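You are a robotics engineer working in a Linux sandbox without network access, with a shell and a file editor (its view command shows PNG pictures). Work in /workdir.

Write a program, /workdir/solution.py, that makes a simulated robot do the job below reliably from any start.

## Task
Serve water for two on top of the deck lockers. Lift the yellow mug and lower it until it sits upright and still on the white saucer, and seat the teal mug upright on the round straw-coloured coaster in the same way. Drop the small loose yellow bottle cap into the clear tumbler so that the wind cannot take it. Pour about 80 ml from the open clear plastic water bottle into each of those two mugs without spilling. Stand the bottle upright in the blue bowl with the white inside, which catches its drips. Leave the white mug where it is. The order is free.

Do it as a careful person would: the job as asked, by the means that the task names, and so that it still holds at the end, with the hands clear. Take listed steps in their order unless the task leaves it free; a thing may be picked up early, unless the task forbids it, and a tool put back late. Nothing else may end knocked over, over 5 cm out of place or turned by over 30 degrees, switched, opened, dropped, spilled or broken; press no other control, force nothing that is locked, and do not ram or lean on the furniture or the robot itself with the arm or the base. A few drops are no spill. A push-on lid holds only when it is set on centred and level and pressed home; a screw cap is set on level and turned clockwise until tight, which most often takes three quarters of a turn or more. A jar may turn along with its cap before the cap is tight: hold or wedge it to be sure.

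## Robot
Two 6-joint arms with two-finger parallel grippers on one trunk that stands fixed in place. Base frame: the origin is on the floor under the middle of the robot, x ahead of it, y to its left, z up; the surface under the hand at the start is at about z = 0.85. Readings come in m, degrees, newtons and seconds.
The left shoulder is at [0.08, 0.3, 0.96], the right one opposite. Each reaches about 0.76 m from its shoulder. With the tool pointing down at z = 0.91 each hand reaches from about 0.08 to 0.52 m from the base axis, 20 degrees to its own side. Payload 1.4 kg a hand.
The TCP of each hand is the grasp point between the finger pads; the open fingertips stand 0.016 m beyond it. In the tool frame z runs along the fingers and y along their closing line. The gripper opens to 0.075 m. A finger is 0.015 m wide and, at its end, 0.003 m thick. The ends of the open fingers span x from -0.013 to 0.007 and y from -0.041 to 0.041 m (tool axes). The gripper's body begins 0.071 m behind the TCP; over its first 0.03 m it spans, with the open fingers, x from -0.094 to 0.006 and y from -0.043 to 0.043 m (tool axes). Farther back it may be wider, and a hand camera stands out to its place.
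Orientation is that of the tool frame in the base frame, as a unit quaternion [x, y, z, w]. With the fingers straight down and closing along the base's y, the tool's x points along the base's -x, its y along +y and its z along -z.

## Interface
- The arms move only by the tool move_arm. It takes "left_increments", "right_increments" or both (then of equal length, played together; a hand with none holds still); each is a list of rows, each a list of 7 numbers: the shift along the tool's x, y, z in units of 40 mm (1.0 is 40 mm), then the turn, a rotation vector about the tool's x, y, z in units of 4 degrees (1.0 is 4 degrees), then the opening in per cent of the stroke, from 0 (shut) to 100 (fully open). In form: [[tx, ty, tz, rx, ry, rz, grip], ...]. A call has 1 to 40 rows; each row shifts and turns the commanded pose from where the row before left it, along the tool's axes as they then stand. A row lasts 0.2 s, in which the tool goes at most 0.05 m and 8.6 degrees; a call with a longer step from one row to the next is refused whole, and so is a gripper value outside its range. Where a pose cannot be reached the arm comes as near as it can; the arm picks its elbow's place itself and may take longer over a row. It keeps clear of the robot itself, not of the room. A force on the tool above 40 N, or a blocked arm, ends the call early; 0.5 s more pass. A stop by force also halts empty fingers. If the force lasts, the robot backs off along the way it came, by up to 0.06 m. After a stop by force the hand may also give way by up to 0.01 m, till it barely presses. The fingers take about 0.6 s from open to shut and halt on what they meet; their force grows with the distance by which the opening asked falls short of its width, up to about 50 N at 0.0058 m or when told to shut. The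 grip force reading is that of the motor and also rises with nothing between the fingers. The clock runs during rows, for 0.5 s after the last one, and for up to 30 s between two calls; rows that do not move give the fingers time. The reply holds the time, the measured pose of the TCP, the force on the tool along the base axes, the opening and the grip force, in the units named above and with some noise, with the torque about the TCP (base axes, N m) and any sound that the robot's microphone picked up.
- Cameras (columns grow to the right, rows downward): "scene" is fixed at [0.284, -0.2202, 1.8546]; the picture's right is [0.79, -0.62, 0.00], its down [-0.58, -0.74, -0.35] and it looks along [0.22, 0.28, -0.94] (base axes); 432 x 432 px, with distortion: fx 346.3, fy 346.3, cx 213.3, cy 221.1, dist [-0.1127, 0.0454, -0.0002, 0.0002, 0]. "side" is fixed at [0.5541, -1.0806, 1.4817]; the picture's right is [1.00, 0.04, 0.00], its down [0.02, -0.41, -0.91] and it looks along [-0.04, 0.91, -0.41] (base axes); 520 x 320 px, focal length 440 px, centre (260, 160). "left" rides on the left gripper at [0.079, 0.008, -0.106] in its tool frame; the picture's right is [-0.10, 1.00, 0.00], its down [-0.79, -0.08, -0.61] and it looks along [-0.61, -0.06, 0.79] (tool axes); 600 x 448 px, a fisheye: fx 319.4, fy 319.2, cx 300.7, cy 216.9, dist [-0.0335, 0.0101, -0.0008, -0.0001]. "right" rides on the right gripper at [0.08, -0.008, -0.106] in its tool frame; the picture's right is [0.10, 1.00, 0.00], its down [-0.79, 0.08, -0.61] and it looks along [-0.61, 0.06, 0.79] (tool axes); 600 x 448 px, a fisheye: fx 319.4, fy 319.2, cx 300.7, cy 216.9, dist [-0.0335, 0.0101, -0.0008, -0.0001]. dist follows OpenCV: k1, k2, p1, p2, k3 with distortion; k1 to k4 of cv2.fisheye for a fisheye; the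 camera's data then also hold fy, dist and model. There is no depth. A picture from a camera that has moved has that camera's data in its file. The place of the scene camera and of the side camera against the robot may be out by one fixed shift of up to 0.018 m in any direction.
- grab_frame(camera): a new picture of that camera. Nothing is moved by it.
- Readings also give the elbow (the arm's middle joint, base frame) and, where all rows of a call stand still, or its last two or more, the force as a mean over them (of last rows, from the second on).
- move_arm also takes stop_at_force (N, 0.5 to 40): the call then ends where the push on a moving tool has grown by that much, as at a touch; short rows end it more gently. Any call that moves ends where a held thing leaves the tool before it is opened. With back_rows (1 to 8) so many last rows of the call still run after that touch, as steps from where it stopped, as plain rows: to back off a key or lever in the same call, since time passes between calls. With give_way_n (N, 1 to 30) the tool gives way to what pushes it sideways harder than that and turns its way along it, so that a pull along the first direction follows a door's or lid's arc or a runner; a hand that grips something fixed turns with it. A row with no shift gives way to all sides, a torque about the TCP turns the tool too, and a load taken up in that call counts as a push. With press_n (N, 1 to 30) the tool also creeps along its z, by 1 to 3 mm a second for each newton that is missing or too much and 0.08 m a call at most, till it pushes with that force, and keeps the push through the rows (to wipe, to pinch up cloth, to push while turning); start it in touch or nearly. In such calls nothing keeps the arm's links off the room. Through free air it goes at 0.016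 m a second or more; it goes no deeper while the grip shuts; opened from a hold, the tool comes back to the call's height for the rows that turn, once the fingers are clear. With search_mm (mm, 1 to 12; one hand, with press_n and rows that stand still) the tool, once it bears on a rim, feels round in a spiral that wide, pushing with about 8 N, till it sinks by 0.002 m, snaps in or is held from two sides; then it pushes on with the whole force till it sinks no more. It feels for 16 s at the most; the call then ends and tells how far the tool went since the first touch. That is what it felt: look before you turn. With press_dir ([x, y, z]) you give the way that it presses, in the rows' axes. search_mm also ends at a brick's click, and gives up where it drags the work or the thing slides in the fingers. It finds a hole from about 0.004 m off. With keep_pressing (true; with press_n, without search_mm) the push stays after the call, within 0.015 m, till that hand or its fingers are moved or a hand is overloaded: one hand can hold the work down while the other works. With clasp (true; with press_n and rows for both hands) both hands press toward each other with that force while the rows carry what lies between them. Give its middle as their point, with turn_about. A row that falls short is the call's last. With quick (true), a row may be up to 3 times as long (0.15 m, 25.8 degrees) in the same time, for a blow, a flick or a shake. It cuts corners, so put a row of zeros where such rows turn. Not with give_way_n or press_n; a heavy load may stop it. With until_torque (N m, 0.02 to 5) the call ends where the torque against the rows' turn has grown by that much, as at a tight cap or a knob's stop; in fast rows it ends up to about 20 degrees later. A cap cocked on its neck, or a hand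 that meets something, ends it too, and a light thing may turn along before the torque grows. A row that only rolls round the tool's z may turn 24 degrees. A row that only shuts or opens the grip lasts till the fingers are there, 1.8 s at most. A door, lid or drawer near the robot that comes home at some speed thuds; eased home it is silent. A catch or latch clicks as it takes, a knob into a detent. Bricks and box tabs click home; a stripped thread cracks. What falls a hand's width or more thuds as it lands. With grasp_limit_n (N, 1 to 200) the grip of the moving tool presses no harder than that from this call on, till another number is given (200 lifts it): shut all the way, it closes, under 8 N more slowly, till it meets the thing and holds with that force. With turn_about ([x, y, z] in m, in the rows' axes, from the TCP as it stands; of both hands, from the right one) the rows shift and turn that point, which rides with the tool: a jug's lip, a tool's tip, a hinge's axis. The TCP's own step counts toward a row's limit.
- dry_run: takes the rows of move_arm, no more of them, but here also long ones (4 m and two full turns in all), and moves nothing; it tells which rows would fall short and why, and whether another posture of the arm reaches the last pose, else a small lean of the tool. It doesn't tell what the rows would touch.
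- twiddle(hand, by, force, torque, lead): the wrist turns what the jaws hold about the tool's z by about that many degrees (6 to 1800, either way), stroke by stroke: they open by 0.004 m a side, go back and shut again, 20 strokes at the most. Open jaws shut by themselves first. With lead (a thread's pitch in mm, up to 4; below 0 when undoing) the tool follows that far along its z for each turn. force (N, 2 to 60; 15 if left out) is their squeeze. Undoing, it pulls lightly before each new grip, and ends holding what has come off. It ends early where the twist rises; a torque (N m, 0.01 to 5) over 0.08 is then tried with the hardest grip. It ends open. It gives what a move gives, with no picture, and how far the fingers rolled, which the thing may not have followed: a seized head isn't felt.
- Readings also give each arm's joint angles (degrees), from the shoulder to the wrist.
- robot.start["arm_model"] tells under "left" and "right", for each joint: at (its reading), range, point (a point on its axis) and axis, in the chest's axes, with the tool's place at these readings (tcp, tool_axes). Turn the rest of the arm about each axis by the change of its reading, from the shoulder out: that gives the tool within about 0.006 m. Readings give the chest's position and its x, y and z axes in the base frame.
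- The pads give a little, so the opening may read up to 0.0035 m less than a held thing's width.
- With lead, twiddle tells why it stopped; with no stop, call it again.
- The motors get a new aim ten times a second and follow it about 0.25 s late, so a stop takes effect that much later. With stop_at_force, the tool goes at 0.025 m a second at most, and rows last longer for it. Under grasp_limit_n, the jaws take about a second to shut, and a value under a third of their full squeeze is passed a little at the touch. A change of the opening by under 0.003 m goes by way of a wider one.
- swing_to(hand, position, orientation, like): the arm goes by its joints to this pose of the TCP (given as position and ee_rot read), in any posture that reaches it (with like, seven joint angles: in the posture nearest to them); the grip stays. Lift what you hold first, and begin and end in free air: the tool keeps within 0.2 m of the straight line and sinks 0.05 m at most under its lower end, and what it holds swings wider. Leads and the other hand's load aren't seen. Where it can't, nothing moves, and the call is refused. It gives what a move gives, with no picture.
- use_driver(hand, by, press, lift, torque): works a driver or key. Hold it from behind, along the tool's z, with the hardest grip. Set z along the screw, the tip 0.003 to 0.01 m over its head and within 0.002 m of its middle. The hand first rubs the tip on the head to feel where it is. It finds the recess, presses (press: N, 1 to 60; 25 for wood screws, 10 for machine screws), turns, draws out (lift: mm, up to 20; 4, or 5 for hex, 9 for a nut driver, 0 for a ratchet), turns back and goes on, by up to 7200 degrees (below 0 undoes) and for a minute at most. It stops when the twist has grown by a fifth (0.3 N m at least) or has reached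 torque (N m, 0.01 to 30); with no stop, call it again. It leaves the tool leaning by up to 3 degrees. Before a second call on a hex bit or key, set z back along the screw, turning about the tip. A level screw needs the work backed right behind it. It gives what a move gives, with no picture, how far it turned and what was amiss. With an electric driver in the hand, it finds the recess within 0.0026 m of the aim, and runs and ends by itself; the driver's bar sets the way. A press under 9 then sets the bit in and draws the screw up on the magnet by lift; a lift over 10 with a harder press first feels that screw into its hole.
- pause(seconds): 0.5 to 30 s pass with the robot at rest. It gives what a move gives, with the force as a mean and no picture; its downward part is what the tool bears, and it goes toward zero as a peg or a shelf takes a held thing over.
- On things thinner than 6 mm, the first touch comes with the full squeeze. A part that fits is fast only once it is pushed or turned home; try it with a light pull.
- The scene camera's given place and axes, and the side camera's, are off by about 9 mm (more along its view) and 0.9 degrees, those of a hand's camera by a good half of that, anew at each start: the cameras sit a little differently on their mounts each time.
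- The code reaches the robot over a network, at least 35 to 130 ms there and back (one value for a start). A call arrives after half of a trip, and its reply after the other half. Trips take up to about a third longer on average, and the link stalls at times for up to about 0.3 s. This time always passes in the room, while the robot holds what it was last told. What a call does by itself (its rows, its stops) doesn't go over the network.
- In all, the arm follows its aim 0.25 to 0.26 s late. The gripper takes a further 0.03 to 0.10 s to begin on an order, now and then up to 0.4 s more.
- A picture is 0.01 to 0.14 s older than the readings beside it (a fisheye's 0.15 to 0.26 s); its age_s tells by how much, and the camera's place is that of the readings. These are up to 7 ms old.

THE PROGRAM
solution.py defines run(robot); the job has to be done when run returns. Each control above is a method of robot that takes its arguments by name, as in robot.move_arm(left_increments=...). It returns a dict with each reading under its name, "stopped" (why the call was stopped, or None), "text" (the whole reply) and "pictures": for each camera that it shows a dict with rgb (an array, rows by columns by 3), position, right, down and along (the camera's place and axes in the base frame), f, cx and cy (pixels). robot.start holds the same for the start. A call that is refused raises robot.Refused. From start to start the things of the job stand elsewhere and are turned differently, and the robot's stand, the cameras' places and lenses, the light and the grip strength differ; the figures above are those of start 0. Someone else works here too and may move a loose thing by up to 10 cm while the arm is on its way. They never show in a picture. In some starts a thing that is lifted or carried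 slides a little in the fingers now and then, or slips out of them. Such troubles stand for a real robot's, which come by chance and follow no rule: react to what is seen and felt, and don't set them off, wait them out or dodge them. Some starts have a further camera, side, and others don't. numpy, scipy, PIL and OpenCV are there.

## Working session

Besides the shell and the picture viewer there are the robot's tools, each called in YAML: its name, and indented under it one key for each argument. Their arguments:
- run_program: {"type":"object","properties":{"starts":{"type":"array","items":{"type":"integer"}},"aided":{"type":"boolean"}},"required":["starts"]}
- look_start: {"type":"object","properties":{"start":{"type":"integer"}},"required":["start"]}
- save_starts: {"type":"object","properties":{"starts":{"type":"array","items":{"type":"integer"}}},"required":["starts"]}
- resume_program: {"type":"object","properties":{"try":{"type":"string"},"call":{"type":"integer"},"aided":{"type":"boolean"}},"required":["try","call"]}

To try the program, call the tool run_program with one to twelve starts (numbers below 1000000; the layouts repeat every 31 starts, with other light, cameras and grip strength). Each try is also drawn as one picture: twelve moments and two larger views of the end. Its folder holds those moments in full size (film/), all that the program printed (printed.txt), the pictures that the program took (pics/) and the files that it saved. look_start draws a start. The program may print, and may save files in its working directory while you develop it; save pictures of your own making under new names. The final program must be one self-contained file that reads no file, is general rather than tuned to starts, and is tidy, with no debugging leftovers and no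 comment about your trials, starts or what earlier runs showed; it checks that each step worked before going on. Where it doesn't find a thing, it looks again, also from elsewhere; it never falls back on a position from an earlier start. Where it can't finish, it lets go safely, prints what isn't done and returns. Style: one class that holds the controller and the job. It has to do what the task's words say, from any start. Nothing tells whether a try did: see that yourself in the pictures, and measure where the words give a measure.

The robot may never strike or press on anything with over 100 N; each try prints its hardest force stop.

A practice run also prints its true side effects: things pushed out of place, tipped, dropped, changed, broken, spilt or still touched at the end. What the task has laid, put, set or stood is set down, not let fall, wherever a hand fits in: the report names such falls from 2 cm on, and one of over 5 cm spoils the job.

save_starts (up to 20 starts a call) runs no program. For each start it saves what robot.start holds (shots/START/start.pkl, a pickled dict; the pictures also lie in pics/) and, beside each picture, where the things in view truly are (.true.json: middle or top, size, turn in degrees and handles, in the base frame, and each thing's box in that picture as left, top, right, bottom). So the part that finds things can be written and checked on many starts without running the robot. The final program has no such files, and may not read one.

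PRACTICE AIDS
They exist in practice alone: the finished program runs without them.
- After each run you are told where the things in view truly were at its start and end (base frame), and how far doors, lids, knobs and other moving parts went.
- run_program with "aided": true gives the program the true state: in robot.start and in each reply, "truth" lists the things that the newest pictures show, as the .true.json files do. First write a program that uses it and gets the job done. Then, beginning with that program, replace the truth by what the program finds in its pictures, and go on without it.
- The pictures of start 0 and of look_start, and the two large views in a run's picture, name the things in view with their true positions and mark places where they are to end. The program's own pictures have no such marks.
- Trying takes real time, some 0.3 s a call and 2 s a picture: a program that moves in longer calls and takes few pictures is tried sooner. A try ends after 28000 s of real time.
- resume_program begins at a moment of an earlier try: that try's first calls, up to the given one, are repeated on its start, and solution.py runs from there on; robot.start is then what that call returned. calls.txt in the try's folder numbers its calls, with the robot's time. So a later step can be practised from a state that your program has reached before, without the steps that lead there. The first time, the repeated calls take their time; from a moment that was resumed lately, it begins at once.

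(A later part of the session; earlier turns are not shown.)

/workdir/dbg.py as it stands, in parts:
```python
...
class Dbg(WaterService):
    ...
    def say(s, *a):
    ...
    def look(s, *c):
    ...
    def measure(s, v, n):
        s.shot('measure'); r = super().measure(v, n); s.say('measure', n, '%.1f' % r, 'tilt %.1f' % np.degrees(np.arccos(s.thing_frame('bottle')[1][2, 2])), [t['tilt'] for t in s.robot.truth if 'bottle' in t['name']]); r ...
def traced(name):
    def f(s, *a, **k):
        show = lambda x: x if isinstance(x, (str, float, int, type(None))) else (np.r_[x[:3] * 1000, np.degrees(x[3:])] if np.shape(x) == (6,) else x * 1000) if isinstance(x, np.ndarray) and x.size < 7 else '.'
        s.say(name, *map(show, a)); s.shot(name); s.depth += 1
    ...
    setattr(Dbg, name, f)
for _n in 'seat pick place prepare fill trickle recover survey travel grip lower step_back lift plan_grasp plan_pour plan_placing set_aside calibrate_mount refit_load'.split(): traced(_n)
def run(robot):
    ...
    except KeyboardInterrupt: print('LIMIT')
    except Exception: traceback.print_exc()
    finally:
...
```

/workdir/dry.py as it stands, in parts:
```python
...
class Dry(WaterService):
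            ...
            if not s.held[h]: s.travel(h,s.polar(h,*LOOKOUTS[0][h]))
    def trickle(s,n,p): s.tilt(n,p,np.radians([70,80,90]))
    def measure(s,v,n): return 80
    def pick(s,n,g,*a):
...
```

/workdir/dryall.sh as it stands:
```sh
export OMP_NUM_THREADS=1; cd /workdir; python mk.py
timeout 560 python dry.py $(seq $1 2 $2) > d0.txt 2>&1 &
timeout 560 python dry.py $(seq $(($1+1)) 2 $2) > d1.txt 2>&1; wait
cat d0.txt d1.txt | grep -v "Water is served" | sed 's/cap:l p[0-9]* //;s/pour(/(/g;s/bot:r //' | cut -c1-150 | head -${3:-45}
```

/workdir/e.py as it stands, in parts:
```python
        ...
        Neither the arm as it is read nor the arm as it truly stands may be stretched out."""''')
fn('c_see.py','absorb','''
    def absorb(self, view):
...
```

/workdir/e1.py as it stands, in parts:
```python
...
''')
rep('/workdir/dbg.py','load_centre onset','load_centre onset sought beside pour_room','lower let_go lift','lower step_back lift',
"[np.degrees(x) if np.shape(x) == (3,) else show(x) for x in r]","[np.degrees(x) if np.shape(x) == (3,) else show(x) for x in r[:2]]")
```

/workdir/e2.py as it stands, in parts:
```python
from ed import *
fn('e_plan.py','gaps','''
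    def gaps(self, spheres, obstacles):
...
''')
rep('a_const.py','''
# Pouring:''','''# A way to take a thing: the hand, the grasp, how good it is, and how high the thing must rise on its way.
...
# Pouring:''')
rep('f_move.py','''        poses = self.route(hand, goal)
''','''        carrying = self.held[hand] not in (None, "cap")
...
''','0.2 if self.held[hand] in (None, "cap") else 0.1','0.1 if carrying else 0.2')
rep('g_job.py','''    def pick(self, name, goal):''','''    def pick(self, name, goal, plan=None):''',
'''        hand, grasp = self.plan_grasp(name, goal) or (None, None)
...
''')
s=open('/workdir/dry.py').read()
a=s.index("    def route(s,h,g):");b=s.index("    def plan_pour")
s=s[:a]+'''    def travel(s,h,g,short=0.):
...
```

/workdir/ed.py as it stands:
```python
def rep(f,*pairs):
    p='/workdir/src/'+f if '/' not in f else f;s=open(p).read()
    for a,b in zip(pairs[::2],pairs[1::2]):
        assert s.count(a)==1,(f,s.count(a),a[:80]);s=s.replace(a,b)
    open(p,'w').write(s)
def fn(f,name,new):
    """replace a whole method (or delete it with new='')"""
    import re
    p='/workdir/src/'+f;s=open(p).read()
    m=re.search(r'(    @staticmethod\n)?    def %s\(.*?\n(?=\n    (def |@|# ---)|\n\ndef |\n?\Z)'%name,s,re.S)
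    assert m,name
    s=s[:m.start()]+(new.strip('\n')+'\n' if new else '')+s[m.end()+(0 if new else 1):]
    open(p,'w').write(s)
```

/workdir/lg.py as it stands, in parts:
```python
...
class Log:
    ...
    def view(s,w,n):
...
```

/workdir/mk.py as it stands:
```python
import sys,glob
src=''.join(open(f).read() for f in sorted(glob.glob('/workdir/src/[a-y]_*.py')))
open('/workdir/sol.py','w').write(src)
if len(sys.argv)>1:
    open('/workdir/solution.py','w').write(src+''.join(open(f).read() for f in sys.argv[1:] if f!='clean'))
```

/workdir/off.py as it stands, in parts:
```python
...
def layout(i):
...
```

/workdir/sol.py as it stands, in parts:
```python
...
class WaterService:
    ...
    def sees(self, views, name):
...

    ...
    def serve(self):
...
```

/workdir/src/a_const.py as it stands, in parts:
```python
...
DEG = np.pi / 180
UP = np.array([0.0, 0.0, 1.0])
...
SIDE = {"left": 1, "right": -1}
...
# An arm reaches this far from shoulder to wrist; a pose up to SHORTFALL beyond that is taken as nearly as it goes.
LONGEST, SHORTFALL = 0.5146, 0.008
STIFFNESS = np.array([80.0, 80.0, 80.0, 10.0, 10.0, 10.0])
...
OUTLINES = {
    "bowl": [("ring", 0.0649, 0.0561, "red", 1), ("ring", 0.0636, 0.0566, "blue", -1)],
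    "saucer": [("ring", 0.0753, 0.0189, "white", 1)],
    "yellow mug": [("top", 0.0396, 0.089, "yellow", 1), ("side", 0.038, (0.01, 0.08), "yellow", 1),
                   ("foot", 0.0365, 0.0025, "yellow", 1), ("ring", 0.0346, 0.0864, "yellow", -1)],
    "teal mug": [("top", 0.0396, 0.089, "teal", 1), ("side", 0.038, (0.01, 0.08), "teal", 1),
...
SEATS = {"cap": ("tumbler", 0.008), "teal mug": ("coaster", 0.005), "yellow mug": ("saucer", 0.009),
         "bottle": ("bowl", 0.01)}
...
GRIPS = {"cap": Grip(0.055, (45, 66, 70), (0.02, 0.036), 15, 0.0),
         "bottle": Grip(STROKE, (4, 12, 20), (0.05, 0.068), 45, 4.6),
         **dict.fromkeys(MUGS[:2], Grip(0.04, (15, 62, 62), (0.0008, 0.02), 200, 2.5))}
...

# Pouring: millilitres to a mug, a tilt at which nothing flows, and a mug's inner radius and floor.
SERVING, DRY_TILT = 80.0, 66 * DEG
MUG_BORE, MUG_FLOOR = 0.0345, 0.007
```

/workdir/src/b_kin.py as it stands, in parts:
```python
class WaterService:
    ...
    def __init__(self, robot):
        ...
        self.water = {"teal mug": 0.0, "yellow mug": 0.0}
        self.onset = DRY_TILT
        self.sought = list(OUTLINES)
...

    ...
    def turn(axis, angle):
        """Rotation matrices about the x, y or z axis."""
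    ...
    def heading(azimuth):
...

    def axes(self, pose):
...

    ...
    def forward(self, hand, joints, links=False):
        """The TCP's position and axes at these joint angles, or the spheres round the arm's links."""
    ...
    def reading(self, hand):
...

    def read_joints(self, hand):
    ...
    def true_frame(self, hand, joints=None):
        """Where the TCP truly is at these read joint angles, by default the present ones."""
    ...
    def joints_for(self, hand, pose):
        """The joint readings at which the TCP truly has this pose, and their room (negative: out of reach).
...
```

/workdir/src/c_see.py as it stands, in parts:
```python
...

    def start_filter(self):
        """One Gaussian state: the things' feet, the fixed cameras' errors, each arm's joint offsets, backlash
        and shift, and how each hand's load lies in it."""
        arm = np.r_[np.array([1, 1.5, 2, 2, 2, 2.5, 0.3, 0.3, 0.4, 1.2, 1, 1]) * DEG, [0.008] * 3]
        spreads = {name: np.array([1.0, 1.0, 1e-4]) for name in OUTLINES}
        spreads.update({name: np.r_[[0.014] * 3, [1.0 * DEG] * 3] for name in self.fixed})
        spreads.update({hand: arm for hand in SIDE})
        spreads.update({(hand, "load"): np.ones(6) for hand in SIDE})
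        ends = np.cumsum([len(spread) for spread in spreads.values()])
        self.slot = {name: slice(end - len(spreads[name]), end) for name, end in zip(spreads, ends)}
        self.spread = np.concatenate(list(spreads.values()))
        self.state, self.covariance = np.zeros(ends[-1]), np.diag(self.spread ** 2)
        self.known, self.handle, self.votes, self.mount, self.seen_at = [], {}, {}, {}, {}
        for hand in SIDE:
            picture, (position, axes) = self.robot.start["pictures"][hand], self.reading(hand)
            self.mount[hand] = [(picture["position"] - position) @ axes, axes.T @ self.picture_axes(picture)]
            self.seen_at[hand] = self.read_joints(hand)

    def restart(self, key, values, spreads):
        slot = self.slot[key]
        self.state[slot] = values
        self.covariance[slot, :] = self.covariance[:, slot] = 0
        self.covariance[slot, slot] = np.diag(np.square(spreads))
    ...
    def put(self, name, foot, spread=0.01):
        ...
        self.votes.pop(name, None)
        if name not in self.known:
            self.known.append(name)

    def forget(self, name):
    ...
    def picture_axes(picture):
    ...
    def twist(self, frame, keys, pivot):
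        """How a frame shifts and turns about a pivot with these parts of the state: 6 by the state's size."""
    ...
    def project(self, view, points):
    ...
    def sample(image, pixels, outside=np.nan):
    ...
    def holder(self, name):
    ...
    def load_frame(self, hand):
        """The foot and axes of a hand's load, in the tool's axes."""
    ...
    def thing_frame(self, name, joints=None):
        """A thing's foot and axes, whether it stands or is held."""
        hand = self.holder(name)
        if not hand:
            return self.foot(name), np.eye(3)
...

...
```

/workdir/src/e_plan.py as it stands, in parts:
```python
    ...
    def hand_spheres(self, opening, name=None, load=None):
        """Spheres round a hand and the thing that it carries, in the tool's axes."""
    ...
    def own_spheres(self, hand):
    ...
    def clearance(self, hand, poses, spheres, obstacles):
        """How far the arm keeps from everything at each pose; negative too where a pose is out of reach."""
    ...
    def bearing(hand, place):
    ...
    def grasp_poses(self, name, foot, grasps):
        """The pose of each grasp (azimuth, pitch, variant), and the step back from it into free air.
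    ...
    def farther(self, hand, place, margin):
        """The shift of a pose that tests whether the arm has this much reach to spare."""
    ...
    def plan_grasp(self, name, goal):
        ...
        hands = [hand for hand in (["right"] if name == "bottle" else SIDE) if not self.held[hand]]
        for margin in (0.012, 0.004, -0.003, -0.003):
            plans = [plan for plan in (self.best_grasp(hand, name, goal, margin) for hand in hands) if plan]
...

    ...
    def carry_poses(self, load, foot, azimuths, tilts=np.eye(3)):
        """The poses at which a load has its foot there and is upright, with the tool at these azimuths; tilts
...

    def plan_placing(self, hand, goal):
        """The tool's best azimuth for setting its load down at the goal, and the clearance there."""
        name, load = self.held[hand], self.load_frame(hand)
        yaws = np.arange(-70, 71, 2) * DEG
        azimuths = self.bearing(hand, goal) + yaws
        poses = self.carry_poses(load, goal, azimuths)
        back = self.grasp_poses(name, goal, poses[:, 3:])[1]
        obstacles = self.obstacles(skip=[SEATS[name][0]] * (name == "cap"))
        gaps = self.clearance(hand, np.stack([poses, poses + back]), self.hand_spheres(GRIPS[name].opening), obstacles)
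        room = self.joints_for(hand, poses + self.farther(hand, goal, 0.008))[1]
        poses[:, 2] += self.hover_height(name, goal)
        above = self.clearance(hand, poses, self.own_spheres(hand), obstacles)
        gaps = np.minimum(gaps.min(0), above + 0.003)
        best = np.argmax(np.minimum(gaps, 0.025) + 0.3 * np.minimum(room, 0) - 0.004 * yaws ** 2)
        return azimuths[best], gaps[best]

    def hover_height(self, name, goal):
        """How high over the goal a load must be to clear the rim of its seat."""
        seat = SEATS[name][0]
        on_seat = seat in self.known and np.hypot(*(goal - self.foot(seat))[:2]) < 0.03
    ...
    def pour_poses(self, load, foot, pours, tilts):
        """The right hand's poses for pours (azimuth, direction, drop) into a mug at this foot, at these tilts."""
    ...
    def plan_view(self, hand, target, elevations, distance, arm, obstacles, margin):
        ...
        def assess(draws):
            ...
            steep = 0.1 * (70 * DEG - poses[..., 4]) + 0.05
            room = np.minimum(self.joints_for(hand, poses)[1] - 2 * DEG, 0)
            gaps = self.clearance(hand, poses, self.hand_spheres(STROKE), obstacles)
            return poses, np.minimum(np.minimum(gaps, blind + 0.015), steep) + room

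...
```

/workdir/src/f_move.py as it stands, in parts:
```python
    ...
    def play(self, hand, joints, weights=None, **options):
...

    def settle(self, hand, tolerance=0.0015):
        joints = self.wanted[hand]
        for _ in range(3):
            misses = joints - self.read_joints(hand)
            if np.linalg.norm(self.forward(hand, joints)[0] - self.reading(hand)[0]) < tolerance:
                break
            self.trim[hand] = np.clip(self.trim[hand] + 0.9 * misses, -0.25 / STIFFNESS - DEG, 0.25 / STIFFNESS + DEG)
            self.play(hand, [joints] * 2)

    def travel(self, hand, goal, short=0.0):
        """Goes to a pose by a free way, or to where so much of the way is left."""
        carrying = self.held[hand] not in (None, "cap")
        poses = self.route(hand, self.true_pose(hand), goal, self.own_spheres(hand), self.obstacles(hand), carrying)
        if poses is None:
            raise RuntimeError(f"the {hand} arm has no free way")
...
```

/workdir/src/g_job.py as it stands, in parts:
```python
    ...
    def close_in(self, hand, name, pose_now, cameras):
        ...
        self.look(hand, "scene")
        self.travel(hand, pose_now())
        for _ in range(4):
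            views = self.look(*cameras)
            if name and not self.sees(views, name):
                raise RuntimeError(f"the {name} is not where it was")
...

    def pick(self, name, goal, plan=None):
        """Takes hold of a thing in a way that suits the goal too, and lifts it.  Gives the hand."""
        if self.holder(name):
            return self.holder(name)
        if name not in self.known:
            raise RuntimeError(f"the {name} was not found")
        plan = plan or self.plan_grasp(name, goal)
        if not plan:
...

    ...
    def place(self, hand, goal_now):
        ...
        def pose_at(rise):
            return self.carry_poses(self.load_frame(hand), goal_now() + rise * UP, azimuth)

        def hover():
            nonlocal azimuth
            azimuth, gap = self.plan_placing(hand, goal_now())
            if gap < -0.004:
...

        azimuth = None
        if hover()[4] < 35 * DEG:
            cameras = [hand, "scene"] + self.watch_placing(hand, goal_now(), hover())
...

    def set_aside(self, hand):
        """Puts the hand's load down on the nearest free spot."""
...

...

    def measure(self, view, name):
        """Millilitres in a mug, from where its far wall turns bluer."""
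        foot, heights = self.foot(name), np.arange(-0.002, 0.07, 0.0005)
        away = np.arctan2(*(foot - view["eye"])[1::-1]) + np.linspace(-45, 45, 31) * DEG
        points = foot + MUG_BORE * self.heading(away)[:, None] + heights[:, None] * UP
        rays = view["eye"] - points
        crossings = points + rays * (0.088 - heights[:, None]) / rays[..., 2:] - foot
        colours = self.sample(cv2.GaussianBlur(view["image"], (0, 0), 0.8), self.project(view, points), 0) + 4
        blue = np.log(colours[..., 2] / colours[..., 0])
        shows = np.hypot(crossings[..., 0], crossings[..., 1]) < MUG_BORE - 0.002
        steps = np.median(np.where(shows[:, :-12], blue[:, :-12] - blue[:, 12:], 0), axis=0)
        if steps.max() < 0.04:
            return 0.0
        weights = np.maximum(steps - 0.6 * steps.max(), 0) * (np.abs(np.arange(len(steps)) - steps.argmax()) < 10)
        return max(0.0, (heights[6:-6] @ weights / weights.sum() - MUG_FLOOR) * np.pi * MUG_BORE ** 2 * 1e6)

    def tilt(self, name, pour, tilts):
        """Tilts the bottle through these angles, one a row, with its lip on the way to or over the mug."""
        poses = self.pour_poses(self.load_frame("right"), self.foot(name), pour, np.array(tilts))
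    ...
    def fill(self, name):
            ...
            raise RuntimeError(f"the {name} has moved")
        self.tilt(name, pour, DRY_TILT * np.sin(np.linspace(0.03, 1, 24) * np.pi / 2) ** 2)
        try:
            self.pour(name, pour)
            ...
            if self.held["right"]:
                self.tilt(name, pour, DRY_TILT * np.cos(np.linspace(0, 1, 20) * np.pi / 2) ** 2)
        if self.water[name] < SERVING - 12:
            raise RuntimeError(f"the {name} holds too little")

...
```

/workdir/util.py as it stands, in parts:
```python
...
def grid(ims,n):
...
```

View /workdir/v/a.png

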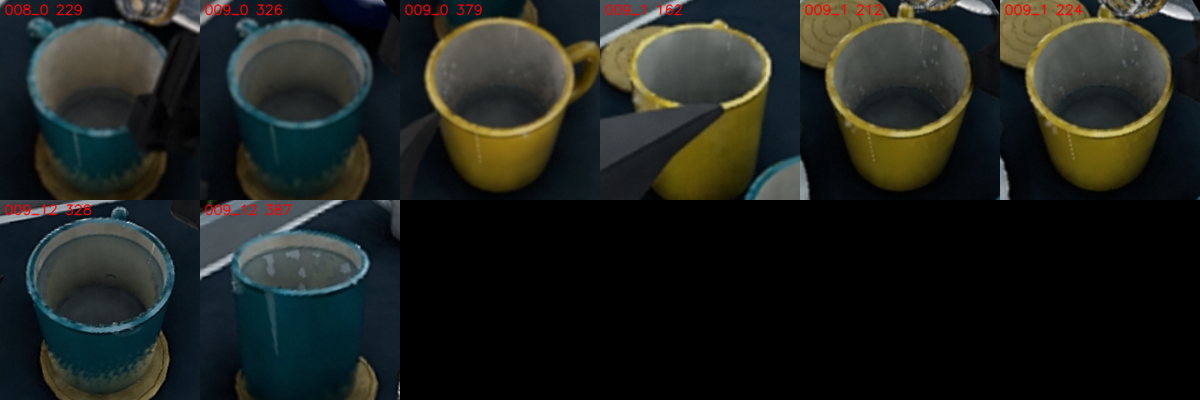

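```bash
cd /workdir && cp -r src bak/src_009b && cat > e6.py <<'E'
from ed import *
rep('a_const.py','LONGEST, SHORTFALL = 0.5146, 0.008','LONGEST, SHORTFALL = 0.5095, 0.008',
'''# Pouring: millilitres to a mug, a tilt at which nothing flows, and a mug's inner radius and floor.
SERVING, DRY_TILT = 80.0, 66 * DEG
MUG_BORE, MUG_FLOOR = 0.0345, 0.007
''','''# Pouring: millilitres to a mug and for each radian of tilt, a tilt at which nothing flows, the tilts that are
# planned for, and a mug's inner radius and floor.
SERVING, YIELD, DRY_TILT = 80.0, 17 / DEG, 66 * DEG
POUR_TILTS = np.linspace(DRY_TILT, 100 * DEG, 35)
MUG_BORE, MUG_FLOOR = 0.0345, 0.007

''',
'self.onset = DRY_TILT','self.onset = DRY_TILT + 5 * DEG')
fn('c_see.py','start_filter','''
    def start_filter(self):
        """One Gaussian state: the things' feet, the fixed cameras' errors, each arm's joint offsets, backlash
        and shift, and how each hand's load lies in it.  At first an arm's shift makes up for its offsets."""
        arm = np.r_[np.array([1, 1.5, 2, 2.2, 2.2, 2.5, 0.3, 0.3, 0.4, 1.2, 1, 1]) * DEG, [0.004] * 3]
        spreads = {name: np.array([1.0, 1.0, 1e-4]) for name in OUTLINES}
        spreads.update({name: np.r_[[0.014] * 3, [1.0 * DEG] * 3] for name in self.fixed})
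        spreads.update({hand: arm for hand in SIDE})
        spreads.update({(hand, "load"): np.ones(6) for hand in SIDE})
        ends = np.cumsum([len(spread) for spread in spreads.values()])
        self.slot = {name: slice(end - len(spreads[name]), end) for name, end in zip(spreads, ends)}
        self.spread = np.concatenate(list(spreads.values()))
        self.state, root = np.zeros(ends[-1]), np.diag(self.spread)
        self.known, self.handle, self.votes, self.mount, self.seen_at = [], {}, {}, {}, {}
        for hand in SIDE:
            picture, (position, axes) = self.robot.start["pictures"][hand], self.reading(hand)
            self.mount[hand] = [(picture["position"] - position) @ axes, axes.T @ self.picture_axes(picture)]
            self.seen_at[hand] = self.read_joints(hand)
            first, shifts = self.slot[hand].start, self.twist(lambda: self.true_frame(hand), [hand], position)[:3]
            root[first + 12:first + 15, first:first + 6] = -shifts[:, first:first + 6] * arm[:6]
        self.covariance = root @ root.T
''')
rep('e_plan.py','for margin in (0.012, 0.004, -0.003, -0.003):','for margin in (0.03, 0.018, 0.008, 0.0, -0.004):',
'''            room = np.minimum(self.joints_for(hand, poses)[1] - 2 * DEG, 0)
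''','''            room = np.minimum(self.joints_for(hand, poses + self.farther(hand, target, 0.012))[1] - 2 * DEG, 0)
''')
fn('e_plan.py','plan_placing','''
    def plan_placing(self, hand, goal):
        """The best stance for setting a hand's load down at the goal, and the clearance there.  A stance is the
        tool's azimuth and a slight lean of the load, which lets the arm reach farther."""
        name, load = self.held[hand], self.load_frame(hand)
        yaws, leans = (grid.ravel() * DEG for grid in np.meshgrid(np.arange(-70, 71, 2), [0, 1.5, 3, 4.5]))
        azimuths = self.bearing(hand, goal) + yaws
        tilts = self.turn(2, azimuths) @ self.turn(1, -leans) @ self.turn(2, -azimuths)
        poses = self.carry_poses(load, goal, azimuths, tilts)
        back = self.grasp_poses(name, goal, poses[:, 3:])[1]
        obstacles = self.obstacles(skip=[SEATS[name][0]] * (name == "cap"))
        gaps = self.clearance(hand, np.stack([poses, poses + back]), self.hand_spheres(GRIPS[name].opening), obstacles)
        room = self.joints_for(hand, poses + self.farther(hand, goal, 0.002))[1]
        poses[:, 2] += self.hover_height(name, goal)
        above = self.clearance(hand, poses, self.own_spheres(hand), obstacles)
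        gaps = np.minimum(gaps.min(0), above + 0.003)
        best = np.argmax(np.minimum(gaps, 0.025) + 0.3 * np.minimum(room, 0) - 0.004 * yaws ** 2 - 0.2 * leans)
        return (azimuths[best], tilts[best]), gaps[best]
''')
fn('f_move.py','settle','''
    def settle(self, hand, tolerance=0.0015):
        """Aims past the wanted joint readings by what friction holds back; what is left over is put down to weight."""
        joints, most = self.wanted[hand], 0.25 / STIFFNESS + DEG
        for _ in range(3):
            if np.linalg.norm(self.forward(hand, joints)[0] - self.reading(hand)[0]) < tolerance:
                break
            trim = self.trim[hand] + 0.9 * (joints - self.read_joints(hand))
            self.trim[hand] = np.clip(trim, -most, most)
            if self.held[hand] not in (None, "cap"):
                sag = self.sag(hand, joints)
                self.weight[hand] = np.clip(self.weight[hand] + (trim - self.trim[hand]) @ sag / (sag @ sag), 0, 6)
            self.play(hand, [joints] * 2)
''')
rep('g_job.py','''        self.travel(hand, pose_now())
        for _ in range(4):
''','''        self.travel(hand, pose_now())
        for _ in range(4):
            self.settle(hand, 0.012)
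''',
'goal_now() + rise * UP, azimuth)','goal_now() + rise * UP, *stance)',
'''            nonlocal azimuth
            azimuth, gap =''','''            nonlocal stance
            stance, gap =''','        azimuth = None\n','        stance = None\n')
fn('g_job.py','measure','''
    def measure(self, view, name):
        """Millilitres in a mug, from the highest place at which its far wall turns bluer."""
        foot, heights = self.foot(name), np.arange(-0.002, 0.084, 0.0005)
        away = np.arctan2(*(foot - view["eye"])[1::-1]) + np.linspace(-45, 45, 31) * DEG
        points = foot + MUG_BORE * self.heading(away)[:, None] + heights[:, None] * UP
        rays = view["eye"] - points
        crossings = points + rays * (0.088 - heights[:, None]) / rays[..., 2:] - foot
        colours = self.sample(cv2.GaussianBlur(view["image"], (0, 0), 0.8), self.project(view, points), 0) + 4
        blue = np.log(colours[..., 2] / colours[..., 0])
        shows = np.hypot(crossings[..., 0], crossings[..., 1]) < MUG_BORE - 0.002
        steps = np.median(np.where(shows[:, :-6], blue[:, :-6] - blue[:, 6:], 0), axis=0)
        strong = heights[3:-3][steps > max(0.05, 0.45 * steps.max())]
        if not len(strong):
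            return 0.0
        weights = np.maximum(steps - 0.04, 0) * (np.abs(heights[3:-3] - strong[-1] + 0.002) < 0.004)
        return max(0.0, (heights[3:-3] @ weights / weights.sum() - MUG_FLOOR) * np.pi * MUG_BORE ** 2 * 1e6)
''')
fn('g_job.py','tilt','''
    def tilt_joints(self, name, pour, tilts):
        """The right arm's joints with the bottle at these tilts and its lip on the way to or over the mug."""
        poses = self.pour_poses(self.load_frame("right"), self.foot(name), pour, tilts)
        joints, room = self.joints_for("right", poses)
        if room[tilts < 90 * DEG].min() < -3 * DEG:
            raise RuntimeError("the pour is out of reach")
        return joints
''')
rep('g_job.py','''        self.tilt(name, pour, DRY_TILT * np.sin(np.linspace(0.03, 1, 24) * np.pi / 2) ** 2)
''','''        tilts = DRY_TILT * np.sin(np.linspace(0.03, 1, 24) * np.pi / 2) ** 2
        self.play("right", self.tilt_joints(name, pour, tilts))
''','''                self.tilt(name, pour, DRY_TILT * np.cos(np.linspace(0, 1, 20) * np.pi / 2) ** 2)
''','''                self.play("right", self.tilt_joints(name, pour, tilts[::-1]))
''')
fn('g_job.py','pour','''
    def aim_lip(self, name, pour):
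        """Brings the tilted bottle's lip over the mug by sight.  Gives the joints for the tilts beyond."""
        planned = self.foot(name)
        for _ in range(2):
            self.settle("right")
            views = self.look("right", "left")
            if np.linalg.norm(self.foot(name) - planned) > 0.015 or not self.sees(views[1:], name):
                raise RuntimeError(f"the {name} has moved")
            path = self.tilt_joints(name, pour, POUR_TILTS)
            self.play("right", np.linspace(self.wanted["right"], path[0], 4)[1:])
        self.settle("right")
        return path

    def lip_miss(self, name, pour, joints):
        """How far the bottle's lip, at these joints, is from where a pour begins."""
        pose = self.pour_poses(self.load_frame("right"), self.foot(name), pour, POUR_TILTS[:1])[0]
        (position, axes), (foot, lie) = self.true_frame("right", joints), self.load_frame("right")
        return np.linalg.norm(position - pose[:3] + (axes - self.axes(pose)) @ (foot + 0.213 * lie[:, 2]))

    def pour(self, name, pour):
        """Pours in splashes, each a little steeper than the last, and measures the still water in between."""
        path, tilt, gain = self.aim_lip(name, pour), self.onset, 0.0
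        while self.water[name] < SERVING - 5 and tilt < POUR_TILTS[-1]:
            self.splash(path, tilt)
            self.onset, views = tilt - DEG, self.look("left")
            if not self.sees(views[:1], name):
                raise RuntimeError(f"the {name} is out of sight")
            gain = max(self.measure(views[0], name) - self.water[name], 0)
            self.water[name] += gain
            self.weight["right"] -= 0.0098 * gain
            tilt += np.clip((SERVING - self.water[name] - 0.4 * gain) / YIELD, 0.1 * DEG, 2.2 * DEG)
            if self.lip_miss(name, pour, path[0]) > 0.007:
                path, tilt = self.aim_lip(name, pour), tilt - 2 * DEG

    def splash(self, path, tilt):
        """Tilts the bottle that far, lets it run for three seconds, tilts it back and lets the water calm."""
        shares = np.r_[np.sin(np.arange(1, 9) * np.pi / 16), np.ones(16), 0.8, 0.5, 0.2, np.zeros(8)]
        tilts = DRY_TILT + shares * (tilt - DRY_TILT)
        self.play("right", np.array([np.interp(tilts, POUR_TILTS, joint) for joint in path.T]).T)
''')
fn('g_job.py','trickle','')
rep('g_job.py','''        if self.holder(name):
            self.set_aside(self.holder(name))
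        if name not in self.known:
            raise RuntimeError(f"the {name} was not found")
        spots''','''        self.empty_hands()
        if name not in self.known:
            raise RuntimeError(f"the {name} was not found")
        spots''',
'''        if name not in self.known:
            raise RuntimeError(f"the {name} was not found")
        self.pick("bottle",''','''        self.empty_hands(but="bottle")
        if name not in self.known:
            raise RuntimeError(f"the {name} was not found")
        self.pick("bottle",''',
'''        hand = self.holder(name)
        if hand and self.plan_placing''','''        self.empty_hands(but=name)
        hand = self.holder(name)
        if hand and self.plan_placing''',
'''    def set_aside(self, hand):''','''    def empty_hands(self, but=None):
        for hand in SIDE:
            if self.held[hand] not in (None, but):
                self.set_aside(hand)

    def set_aside(self, hand):''',
'''            for hand in SIDE:
                if self.held[hand]:
                    self.attempt(self.set_aside, hand)
                self.attempt(self.park, hand)
            self.look(*self.fixed)
''','''            self.attempt(self.empty_hands)
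            for hand in SIDE:
                self.attempt(self.park, hand)
            self.attempt(self.look, *self.fixed)
''')
rep('/workdir/dry.py','''    def trickle(s,n,p): s.tilt(n,p,np.radians([70,80,90]))
''','''    def splash(s,p,t): super().splash(p,np.radians(90))
''')
rep('/workdir/dbg.py','fill trickle recover','fill splash aim_lip recover',
"s.say('measure', n, '%.1f' % r,","s.say('measure', n, '%.1f' % r, 'W %.1f' % s.weight['right'],",
"def traced(name):","    def lip_miss(s, *a):\n        r = super().lip_miss(*a); s.say('lip miss %.1f' % (r * 1000)); return r\ndef traced(name):",
"x if isinstance(x, (str, float, int, type(None))) else","round(np.degrees(x), 1) if name == 'splash' and isinstance(x, float) else x if isinstance(x, (str, float, int, type(None))) else")
E
python e6.py && bash dryall.sh 0 30 50
```

```text
Traceback (most recent call last):
  File "/workdir/e6.py", line 2, in <module>
    rep('a_const.py','LONGEST, SHORTFALL = 0.5146, 0.008','LONGEST, SHORTFALL = 0.5095, 0.008',
    ~~~^^^^^^^^^^^^^^^^^^^^^^^^^^^^^^^^^^^^^^^^^^^^^^^^^^^^^^^^^^^^^^^^^^^^^^^^^^^^^^^^^^^^^^^^
  File "/workdir/ed.py", line 4, in rep
    assert s.count(a)==1,(f,s.count(a),a[:80]);s=s.replace(a,b)
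           ^^^^^^^^^^^^^
AssertionError: ('a_const.py', 0, 'self.onset = DRY_TILT')
```

```bash
cd /workdir && python - <<'E'
s=open('e6.py').read()
s=s.replace("""''',
'self.onset = DRY_TILT','self.onset = DRY_TILT + 5 * DEG')""","""''')
rep('b_kin.py','self.onset = DRY_TILT','self.onset = DRY_TILT + 5 * DEG')""")
open('e6.py','w').write(s)
E
tail -5 src/a_const.py; head -3 src/b_kin.py; python e6.py && bash dryall.sh 0 30 50
```

```text
Plan = namedtuple("Plan", "hand grasp merit peak")

# Pouring: millilitres to a mug, a tilt at which nothing flows, and a mug's inner radius and floor.
SERVING, DRY_TILT = 80.0, 66 * DEG
MUG_BORE, MUG_FLOOR = 0.0345, 0.007

class WaterService:
    """The controller and the job."""
0 tea:r p39 yel:l p61 @0.55,0.06 p14 yel:l p37 gap 20 sim 291 cpu 5
2 tea:r p33 yel:l p60 p14 gap 19 sim 268 cpu 6
4 tea:l p18 yel:l p57 @0.55,0.04 p14 yel:l p30 ^76 ^70 gap 17 sim 315 cpu 5
6 yel:l p50 @0.62,0.13 p14 tea:r p16 yel:l p37 gap 20 sim 290 cpu 7
8 tea:l p26 yel:l p57 @0.56,0.05 p14 yel:l p57 gap 19 sim 293 cpu 6
10 tea:r p27 yel:l p24 @0.55,0.04 p14 yel:l p29 gap 19 sim 327 cpu 7
12 tea:r p29 yel:l p48 @0.54,0.04 p14 yel:l p16 gap 13 sim 321 cpu 8
14 yel:l p27 @0.63,0.06 p14 tea:r p22 yel:l p30 gap 17 sim 315 cpu 8
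16 tea:r p33 yel:l p42 p14 ^125 ^115 gap 20 sim 265 cpu 5
18 tea:r p36 yel:l p51 @0.52,0.01 p14 yel:l p44 gap 20 sim 290 cpu 6
20 yel:l p26 @0.53,0.04 p12 tea:r p30 yel:l p35 gap 20 sim 307 cpu 9
22 tea:r p38 yel:l p46 @0.53,0.05 p13 yel:l p41 gap 18 sim 288 cpu 5
24 tea:r p41 yel:l p59 @0.54,0.04 p14 yel:l p50 gap 19 sim 283 cpu 7
26 yel:l p52 @0.54,0.06 p14 tea:r p15 yel:l p16 gap 22 sim 307 cpu 8
28 tea:r p35 yel:l p34 @0.54,0.08 p14 yel:l p37 gap 19 sim 290 cpu 6
30 tea:r p31 yel:l p41 @0.51,0.00 p13 yel:l p46 gap 18 sim 303 cpu 8
1 yel:l p25 ^60 @0.63,-0.04 p14 tea:r p18 ^114 ^100 yel:l p26 ^69 ^72 gap 17 sim 309 cpu 10
3 tea:l p15 yel:l p62 @0.52,0.04 p14 yel:l p43 gap 17 sim 292 cpu 6
5 tea:r p32 ^114 yel:l p40 ^70 ^68 @0.59,-0.00 p14 yel:l p27 ^83 ^82 gap 11 sim 325 cpu 6
7 tea:l p17 yel:l p49 p14 gap 19 sim 259 cpu 7
9 yel:l p31 @0.67,0.07 p14 tea:r p15 yel:l p35 gap 20 sim 310 cpu 7
11 tea:r p23 yel:l p49 @0.52,0.03 p14 yel:l p51 gap 18 sim 290 cpu 5
13 tea:r p33 yel:l p36 p14 gap 7 sim 266 cpu 5
15 tea:l p26 yel:l p62 @0.54,0.06 p14 yel:l p62 gap 19 sim 290 cpu 7
17 tea:r p15 yel:l p57 @0.56,0.05 p13 yel:l p22 gap 18 sim 322 cpu 7
19 tea:r p26 yel:l p48 @0.55,-0.02 p14 yel:l p34 ^61 ^61 gap 19 sim 311 cpu 5
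55 s: there is no place to fill the yellow mug
66 s: there is no place to fill the yellow mug
80 s: there is no place to fill the yellow mug
141 s: the bottle does not reach the yellow mug
151 s: the bottle does not reach the yellow mug
158 s: the bottle does not reach the yellow mug
21 p14 tea:r p21 yel:l p17 yel:l p38 @0.54,0.05 bot:r p12 yel:l p39 gap 19 sim 443 cpu 23
23 tea:r p23 yel:l p51 p14 gap 19 sim 269 cpu 6
25 tea:r p21 yel:l p40 @0.54,0.04 p14 yel:l p37 gap 19 sim 296 cpu 6
27 tea:r p39 yel:l p62 @0.50,0.01 p13 yel:l p49 gap 9 sim 288 cpu 6
29 tea:l p29 yel:l p59 @0.55,0.05 p14 yel:l p52 gap 21 sim 282 cpu 6
```

```bash
cd /workdir && python mk.py dbg.py && cp -r src bak/src_010
```

```text
(no output)
```

run_program:
  starts: [0,12,24,1]
  aided: true

```text
start 0: the program ran to its end; ended at 66 s after 28 calls; force stops 0; side effects: picnic water/cap is still touched; picture: runs/010_start0/film.png
truly, at the start (base frame, m): mug middle [0.423, 0.082, 0.894], turned 3.0 degrees; woven coaster middle [0.632, -0.032, 0.852], turned -5.0 degrees; lid middle [0.45, 0.354, 0.856], turned 0.0 degrees; deck tumbler middle [0.444, 0.228, 0.896], turned -92.0 degrees; mug middle [0.555, 0.338, 0.894], turned -84.0 degrees; saucer middle [0.692, 0.228, 0.86], turned -95.0 degrees; picnic water bottle middle [0.508, -0.164, 0.956], turned -52.0 degrees; bowl middle [0.669, -0.211, 0.879], turned -90.0 degrees; mug middle [0.719, -0.336, 0.894], turned 0.0 degrees; deck cloth middle [0.581, -0.621, 0.853]; beaker middle [0.543, -0.245, 0.513], turned -89.0 degrees; towel locker door middle [0.369, 0.255, 0.47], turned to 0.0 degrees (shut 0.0, open 95.0); game locker door middle [0.369, -0.195, 0.47], turned to 0.0 degrees (shut 0.0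, open 95.0); picnic mat middle [0.579, 0.629, 0.852]; steel boule middle [0.546, -0.141, 0.496], turned -90.0 degrees
truly, at the end (base frame, m): mug middle [0.423, 0.082, 0.894], turned 3.0 degrees; woven coaster middle [0.632, -0.032, 0.852], turned -5.0 degrees; lid middle [0.447, 0.356, 0.873], turned 0.0 degrees; deck tumbler middle [0.444, 0.228, 0.896], turned -92.0 degrees; mug middle [0.555, 0.338, 0.894], turned -84.0 degrees; saucer middle [0.692, 0.228, 0.86], turned -95.0 degrees; picnic water bottle middle [0.508, -0.164, 0.956], turned -52.0 degrees; bowl middle [0.669, -0.211, 0.879], turned -90.0 degrees; picnic mat middle [0.579, 0.629, 0.852]; towel locker door middle [0.369, 0.255, 0.47], turned to 0.0 degrees (shut 0.0, open 95.0); deck cloth middle [0.581, -0.621, 0.853]
truly, parts that move: towel locker door turns from 0 (shut) to 95 (open) degrees: 0 at the start, 0 to 0 on the way, 0 at the end; game locker door turns from 0 (shut) to 95 (open) degrees: 0 at the start, 0 to 0 on the way, 0 at the end
Traceback (most recent call last):
AttributeError: 'tuple' object has no attribute 'shape'

During handling of the above exception, another exception occurred:

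Traceback (most recent call last):
  File "solution.py", line 1672, in run
    try: w.serve()
         ~~~~~~~^^
  File "solution.py", line 1591, in serve
    self.attempt(self.seat, "cap")
    ~~~~~~~~~~~~^^^^^^^^^^^^^^^^^^
  File "solution.py", line 1578, in attempt
    if self.tried(step, *arguments):
       ~~~~~~~~~~^^^^^^^^^^^^^^^^^^
  File "solution.py", line 1569, in tried
    step(*arguments)
    ~~~~^^^^^^^^^^^^
  File "solution.py", line 1661, in f
    try: r = getattr(WaterService, name)(s, *a, **k)
             ~~~~~~~~~~~~~~~~~~~~~~~~~~~^^^^^^^^^^^^
  File "solution.py", line 1361, in seat
    self.place(self.pick(name, self.goal_of(name), plan), lambda: self.goal_of(name))
    ~~~~~~~~~~^^^^^^^^^^^^^^^^^^^^^^^^^^^^^^^^^^^^^^^^^^^^^^^^^^^^^^^^^^^^^^^^^^^^^^^
  File "solution.py", line 1661, in f
    try: r = getattr(WaterService, name)(s, *a, **k)
             ~~~~~~~~~~~~~~~~~~~~~~~~~~~^^^^^^^^^^^^
  File "solution.py", line 1302, in place
    if hover()[4] < 35 * DEG:
       ~~~~~^^
  File "solution.py", line 1296, in hover
    stance, gap = self.plan_placing(hand, goal_now())
                  ~~~~~~~~~~~~~~~~~^^^^^^^^^^^^^^^^^^
  File "solution.py", line 1664, in f
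    if name.startswith('plan') or name == 'calibrate_mount': s.say('  ->', r if not isinstance(r, tuple) else [np.degrees(x) if np.shape(x) == (3,) else show(x) for x in r])
                                                                                                                                ~~~~~~~~^^^
ValueError: setting an array element with a sequence. The requested array has an inhomogeneous shape after 1 dimensions. The detected shape was (2,) + inhomogeneous part.

start 12: the program ran to its end; ended at 71 s after 30 calls; force stops 0; side effects: picnic water/cap is still touched; picture: runs/010_start12/film.png
truly, at the start (base frame, m): mug middle [0.499, 0.07, 0.894], turned 0.0 degrees; woven coaster middle [0.679, -0.056, 0.852], turned -25.0 degrees; lid middle [0.47, 0.37, 0.856], turned 0.0 degrees; deck tumbler middle [0.471, 0.284, 0.896], turned 130.0 degrees; mug middle [0.629, 0.406, 0.894], turned 161.0 degrees; saucer middle [0.767, 0.18, 0.86], turned -88.0 degrees; picnic water bottle middle [0.46, -0.046, 0.956], turned -9.0 degrees; bowl middle [0.543, -0.236, 0.879], turned -65.0 degrees; mug middle [0.739, -0.32, 0.894], turned 0.0 degrees; deck cloth middle [0.631, -0.571, 0.853]; towel locker door middle [0.419, 0.305, 0.47], turned to 0.0 degrees (shut 0.0, open 95.0); game locker door middle [0.419, -0.145, 0.47], turned to 0.0 degrees (shut 0.0, open 95.0)
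truly, at the end (base frame, m): mug middle [0.499, 0.07, 0.894], turned 0.0 degrees; woven coaster middle [0.679, -0.056, 0.852], turned -25.0 degrees; lid middle [0.467, 0.369, 0.87], turned 0.0 degrees; deck tumbler middle [0.471, 0.284, 0.896], turned 130.0 degrees; mug middle [0.629, 0.406, 0.894], turned 161.0 degrees; saucer middle [0.767, 0.18, 0.86], turned -88.0 degrees; picnic water bottle middle [0.46, -0.046, 0.956], turned -9.0 degrees; bowl middle [0.543, -0.236, 0.879], turned -65.0 degrees; picnic mat middle [0.629, 0.679, 0.852]; towel locker door middle [0.419, 0.305, 0.47], turned to 0.0 degrees (shut 0.0, open 95.0)
truly, parts that move: towel locker door turns from 0 (shut) to 95 (open) degrees: 0 at the start, 0 to 0 on the way, 0 at the end; game locker door turns from 0 (shut) to 95 (open) degrees: 0 at the start, 0 to 0 on the way, 0 at the end
Traceback (most recent call last):
AttributeError: 'tuple' object has no attribute 'shape'

During handling of the above exception, another exception occurred:

Traceback (most recent call last):
  File "solution.py", line 1672, in run
    try: w.serve()
         ~~~~~~~^^
  File "solution.py", line 1591, in serve
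    self.attempt(self.seat, "cap")
    ~~~~~~~~~~~~^^^^^^^^^^^^^^^^^^
  File "solution.py", line 1578, in attempt
    if self.tried(step, *arguments):
       ~~~~~~~~~~^^^^^^^^^^^^^^^^^^
  File "solution.py", line 1569, in tried
    step(*arguments)
    ~~~~^^^^^^^^^^^^
  File "solution.py", line 1661, in f
    try: r = getattr(WaterService, name)(s, *a, **k)
             ~~~~~~~~~~~~~~~~~~~~~~~~~~~^^^^^^^^^^^^
  File "solution.py", line 1361, in seat
    self.place(self.pick(name, self.goal_of(name), plan), lambda: self.goal_of(name))
    ~~~~~~~~~~^^^^^^^^^^^^^^^^^^^^^^^^^^^^^^^^^^^^^^^^^^^^^^^^^^^^^^^^^^^^^^^^^^^^^^^
  File "solution.py", line 1661, in f
    try: r = getattr(WaterService, name)(s, *a, **k)
             ~~~~~~~~~~~~~~~~~~~~~~~~~~~^^^^^^^^^^^^
  File "solution.py", line 1302, in place
    if hover()[4] < 35 * DEG:
       ~~~~~^^
  File "solution.py", line 1296, in hover
    stance, gap = self.plan_placing(hand, goal_now())
                  ~~~~~~~~~~~~~~~~~^^^^^^^^^^^^^^^^^^
  File "solution.py", line 1664, in f
    if name.startswith('plan') or name == 'calibrate_mount': s.say('  ->', r if not isinstance(r, tuple) else [np.degrees(x) if np.shape(x) == (3,) else show(x) for x in r])
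                                                                                                                                ~~~~~~~~^^^
ValueError: setting an array element with a sequence. The requested array has an inhomogeneous shape after 1 dimensions. The detected shape was (2,) + inhomogeneous part.

start 24: the program ran to its end; ended at 68 s after 31 calls; force stops 0; side effects: picnic water/cap is still touched; picture: runs/010_start24/film.png
truly, at the start (base frame, m): mug middle [0.445, 0.044, 0.894], turned -50.0 degrees; woven coaster middle [0.63, -0.047, 0.852], turned -118.0 degrees; lid middle [0.45, 0.363, 0.856], turned 0.0 degrees; deck tumbler middle [0.437, 0.244, 0.896], turned 134.0 degrees; mug middle [0.589, 0.353, 0.894], turned 0.0 degrees; saucer middle [0.637, 0.206, 0.86], turned 102.0 degrees; picnic water bottle middle [0.45, -0.091, 0.956], turned -76.0 degrees; bowl middle [0.472, -0.243, 0.879], turned -36.0 degrees; mug middle [0.719, -0.327, 0.894], turned 0.0 degrees; towel locker door middle [0.369, 0.255, 0.47], turned to 0.0 degrees (shut 0.0, open 95.0); deck cloth middle [0.581, -0.621, 0.853]; game locker door middle [0.369, -0.195, 0.47], turned to 0.0 degrees (shut 0.0, open 95.0)
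truly, at the end (base frame, m): mug middle [0.445, 0.044, 0.894], turned -50.0 degrees; woven coaster middle [0.63, -0.047, 0.852], turned -118.0 degrees; lid middle [0.448, 0.362, 0.877], turned 0.0 degrees; deck tumbler middle [0.437, 0.244, 0.896], turned 134.0 degrees; mug middle [0.589, 0.353, 0.894], turned 0.0 degrees; saucer middle [0.637, 0.206, 0.86], turned 102.0 degrees; picnic water bottle middle [0.45, -0.091, 0.956], turned -76.0 degrees; bowl middle [0.472, -0.243, 0.879], turned -36.0 degrees; picnic mat middle [0.579, 0.629, 0.852]; deck cloth middle [0.581, -0.621, 0.853]; towel locker door middle [0.369, 0.255, 0.47], turned to 0.0 degrees (shut 0.0, open 95.0)
truly, parts that move: towel locker door turns from 0 (shut) to 95 (open) degrees: 0 at the start, 0 to 0 on the way, 0 at the end; game locker door turns from 0 (shut) to 95 (open) degrees: 0 at the start, 0 to 0 on the way, 0 at the end
Traceback (most recent call last):
AttributeError: 'tuple' object has no attribute 'shape'

During handling of the above exception, another exception occurred:

Traceback (most recent call last):
  File "solution.py", line 1672, in run
    try: w.serve()
         ~~~~~~~^^
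  File "solution.py", line 1591, in serve
    self.attempt(self.seat, "cap")
    ~~~~~~~~~~~~^^^^^^^^^^^^^^^^^^
  File "solution.py", line 1578, in attempt
    if self.tried(step, *arguments):
       ~~~~~~~~~~^^^^^^^^^^^^^^^^^^
  File "solution.py", line 1569, in tried
    step(*arguments)
    ~~~~^^^^^^^^^^^^
  File "solution.py", line 1661, in f
    try: r = getattr(WaterService, name)(s, *a, **k)
             ~~~~~~~~~~~~~~~~~~~~~~~~~~~^^^^^^^^^^^^
  File "solution.py", line 1361, in seat
    self.place(self.pick(name, self.goal_of(name), plan), lambda: self.goal_of(name))
    ~~~~~~~~~~^^^^^^^^^^^^^^^^^^^^^^^^^^^^^^^^^^^^^^^^^^^^^^^^^^^^^^^^^^^^^^^^^^^^^^^
  File "solution.py", line 1661, in f
    try: r = getattr(WaterService, name)(s, *a, **k)
             ~~~~~~~~~~~~~~~~~~~~~~~~~~~^^^^^^^^^^^^
  File "solution.py", line 1302, in place
    if hover()[4] < 35 * DEG:
       ~~~~~^^
  File "solution.py", line 1296, in hover
    stance, gap = self.plan_placing(hand, goal_now())
                  ~~~~~~~~~~~~~~~~~^^^^^^^^^^^^^^^^^^
  File "solution.py", line 1664, in f
    if name.startswith('plan') or name == 'calibrate_mount': s.say('  ->', r if not isinstance(r, tuple) else [np.degrees(x) if np.shape(x) == (3,) else show(x) for x in r])
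                                                                                                                                ~~~~~~~~^^^
ValueError: setting an array element with a sequence. The requested array has an inhomogeneous shape after 1 dimensions. The detected shape was (2,) + inhomogeneous part.

start 1: the program ran to its end; ended at 71 s after 32 calls; force stops 0; side effects: picnic water/cap is still touched; picture: runs/010_start1/film.png
truly, at the start (base frame, m): mug middle [0.521, -0.006, 0.894], turned -67.0 degrees; woven coaster middle [0.739, -0.086, 0.852], turned 33.0 degrees; lid middle [0.481, 0.27, 0.856], turned 0.0 degrees; deck tumbler middle [0.506, 0.153, 0.896], turned 103.0 degrees; mug middle [0.641, 0.26, 0.894], turned -16.0 degrees; saucer middle [0.702, 0.095, 0.86], turned 16.0 degrees; picnic water bottle middle [0.469, -0.151, 0.956], turned 111.0 degrees; bowl middle [0.486, -0.289, 0.879], turned 89.0 degrees; picnic mat middle [0.579, 0.579, 0.852]; game locker door middle [0.369, -0.245, 0.47], turned to 0.0 degrees (shut 0.0, open 95.0); towel locker door middle [0.369, 0.205, 0.47], turned to 0.0 degrees (shut 0.0, open 95.0)
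truly, at the end (base frame, m): mug middle [0.521, -0.006, 0.894], turned -67.0 degrees; woven coaster middle [0.739, -0.086, 0.852], turned 33.0 degrees; lid middle [0.477, 0.272, 0.87], turned 0.0 degrees; deck tumbler middle [0.506, 0.153, 0.896], turned 103.0 degrees; mug middle [0.641, 0.26, 0.894], turned -16.0 degrees; saucer middle [0.702, 0.095, 0.86], turned 16.0 degrees; picnic water bottle middle [0.469, -0.151, 0.956], turned 111.0 degrees; bowl middle [0.486, -0.289, 0.879], turned 89.0 degrees; picnic mat middle [0.579, 0.579, 0.852]; towel locker door middle [0.369, 0.205, 0.47], turned to 0.0 degrees (shut 0.0, open 95.0)
truly, parts that move: game locker door turns from 0 (shut) to 95 (open) degrees: 0 at the start, 0 to 0 on the way, 0 at the end; towel locker door turns from 0 (shut) to 95 (open) degrees: 0 at the start, 0 to 0 on the way, 0 at the end
Traceback (most recent call last):
AttributeError: 'tuple' object has no attribute 'shape'

During handling of the above exception, another exception occurred:

Traceback (most recent call last):
  File "solution.py", line 1672, in run
    try: w.serve()
         ~~~~~~~^^
  File "solution.py", line 1591, in serve
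    self.attempt(self.seat, "cap")
    ~~~~~~~~~~~~^^^^^^^^^^^^^^^^^^
  File "solution.py", line 1578, in attempt
    if self.tried(step, *arguments):
       ~~~~~~~~~~^^^^^^^^^^^^^^^^^^
  File "solution.py", line 1569, in tried
    step(*arguments)
    ~~~~^^^^^^^^^^^^
  File "solution.py", line 1661, in f
    try: r = getattr(WaterService, name)(s, *a, **k)
             ~~~~~~~~~~~~~~~~~~~~~~~~~~~^^^^^^^^^^^^
  File "solution.py", line 1361, in seat
    self.place(self.pick(name, self.goal_of(name), plan), lambda: self.goal_of(name))
    ~~~~~~~~~~^^^^^^^^^^^^^^^^^^^^^^^^^^^^^^^^^^^^^^^^^^^^^^^^^^^^^^^^^^^^^^^^^^^^^^^
  File "solution.py", line 1661, in f
    try: r = getattr(WaterService, name)(s, *a, **k)
             ~~~~~~~~~~~~~~~~~~~~~~~~~~~^^^^^^^^^^^^
  File "solution.py", line 1302, in place
    if hover()[4] < 35 * DEG:
       ~~~~~^^
  File "solution.py", line 1296, in hover
    stance, gap = self.plan_placing(hand, goal_now())
                  ~~~~~~~~~~~~~~~~~^^^^^^^^^^^^^^^^^^
  File "solution.py", line 1664, in f
    if name.startswith('plan') or name == 'calibrate_mount': s.say('  ->', r if not isinstance(r, tuple) else [np.degrees(x) if np.shape(x) == (3,) else show(x) for x in r])
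                                                                                                                                ~~~~~~~~^^^
ValueError: setting an array element with a sequence. The requested array has an inhomogeneous shape after 1 dimensions. The detected shape was (2,) + inhomogeneous part.
```

```bash
cd /workdir && python - <<'E'
from ed import *
rep('/workdir/dbg.py',"""        show = lambda x:""","""        shape = lambda x: getattr(x, 'shape', None)
        show = lambda x: np.degrees([x[0], np.arccos(x[1][2, 2])]) if name == 'plan_placing' and isinstance(x, tuple) else""",
"np.shape(x) == (6,)","shape(x) == (6,)","np.shape(x) == (3,)","shape(x) == (3,)",
"except Exception: traceback.print_exc()","except Exception: traceback.print_exc(limit=-2); traceback.print_exc(file=w.out)")
E
cat > smoke.py <<'E'
"""runs the debug wrapper on the kinematic robot"""
import dry,sys,types,numpy as np
g=dict(vars(dry));g['WaterService']=dry.Dry
exec(open('dbg.py').read(),g)
class K(dry.Kin):
    def move_arm(s,**k):
        r=dict(super().move_arm(**k));r.pop('pictures',None);return r
p=g['Proxy'](K(dry.load(0)));D=g['Dbg']
D.snap=dry.Dry.snap;D.look=lambda s,*c:[{}]*len(c)
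w=D(p);w.out=open('/tmp/smoke.txt','w');w.W,w.Y=dry.layout(0);w.log=[];w.gap=1;w.serve()
E
python mk.py dbg.py && python smoke.py 2>&1 | tail -5; grep -E "splash|lip|placing|->" /tmp/smoke.txt | sed -n 5,14p | cut -c1-150
```

```text
Water is served.
 12  35.2   settle left [0. 0. 0.] -> [0. 0. 0.] 0 trim [0. 0. 0. 0. 0. 0.]
 13  36.8   settle left [0. 0. 0.] -> [0. 0. 0.] 0 trim [0. 0. 0. 0. 0. 0.]
 14  38.4   settle left [0. 0. 0.] -> [0. 0. 0.] 0 trim [0. 0. 0. 0. 0. 0.]
 15  40.4     -> width 0.029 0.0 err [0. 0. 0.] None
 16  43.0   plan_placing left [444. 228. 930.]
 16  43.0     -> [array([-10.6,   0. ]), np.float64(0.07069164514541626)]
 16  43.0   plan_placing left [444. 228. 930.]
 16  43.0     -> [array([-10.6,   0. ]), np.float64(0.07069164514541626)]
 17  45.0   plan_placing left [444. 228. 930.]
 17  45.0     -> [array([-10.6,   0. ]), np.float64(0.07069164514541626)]
```

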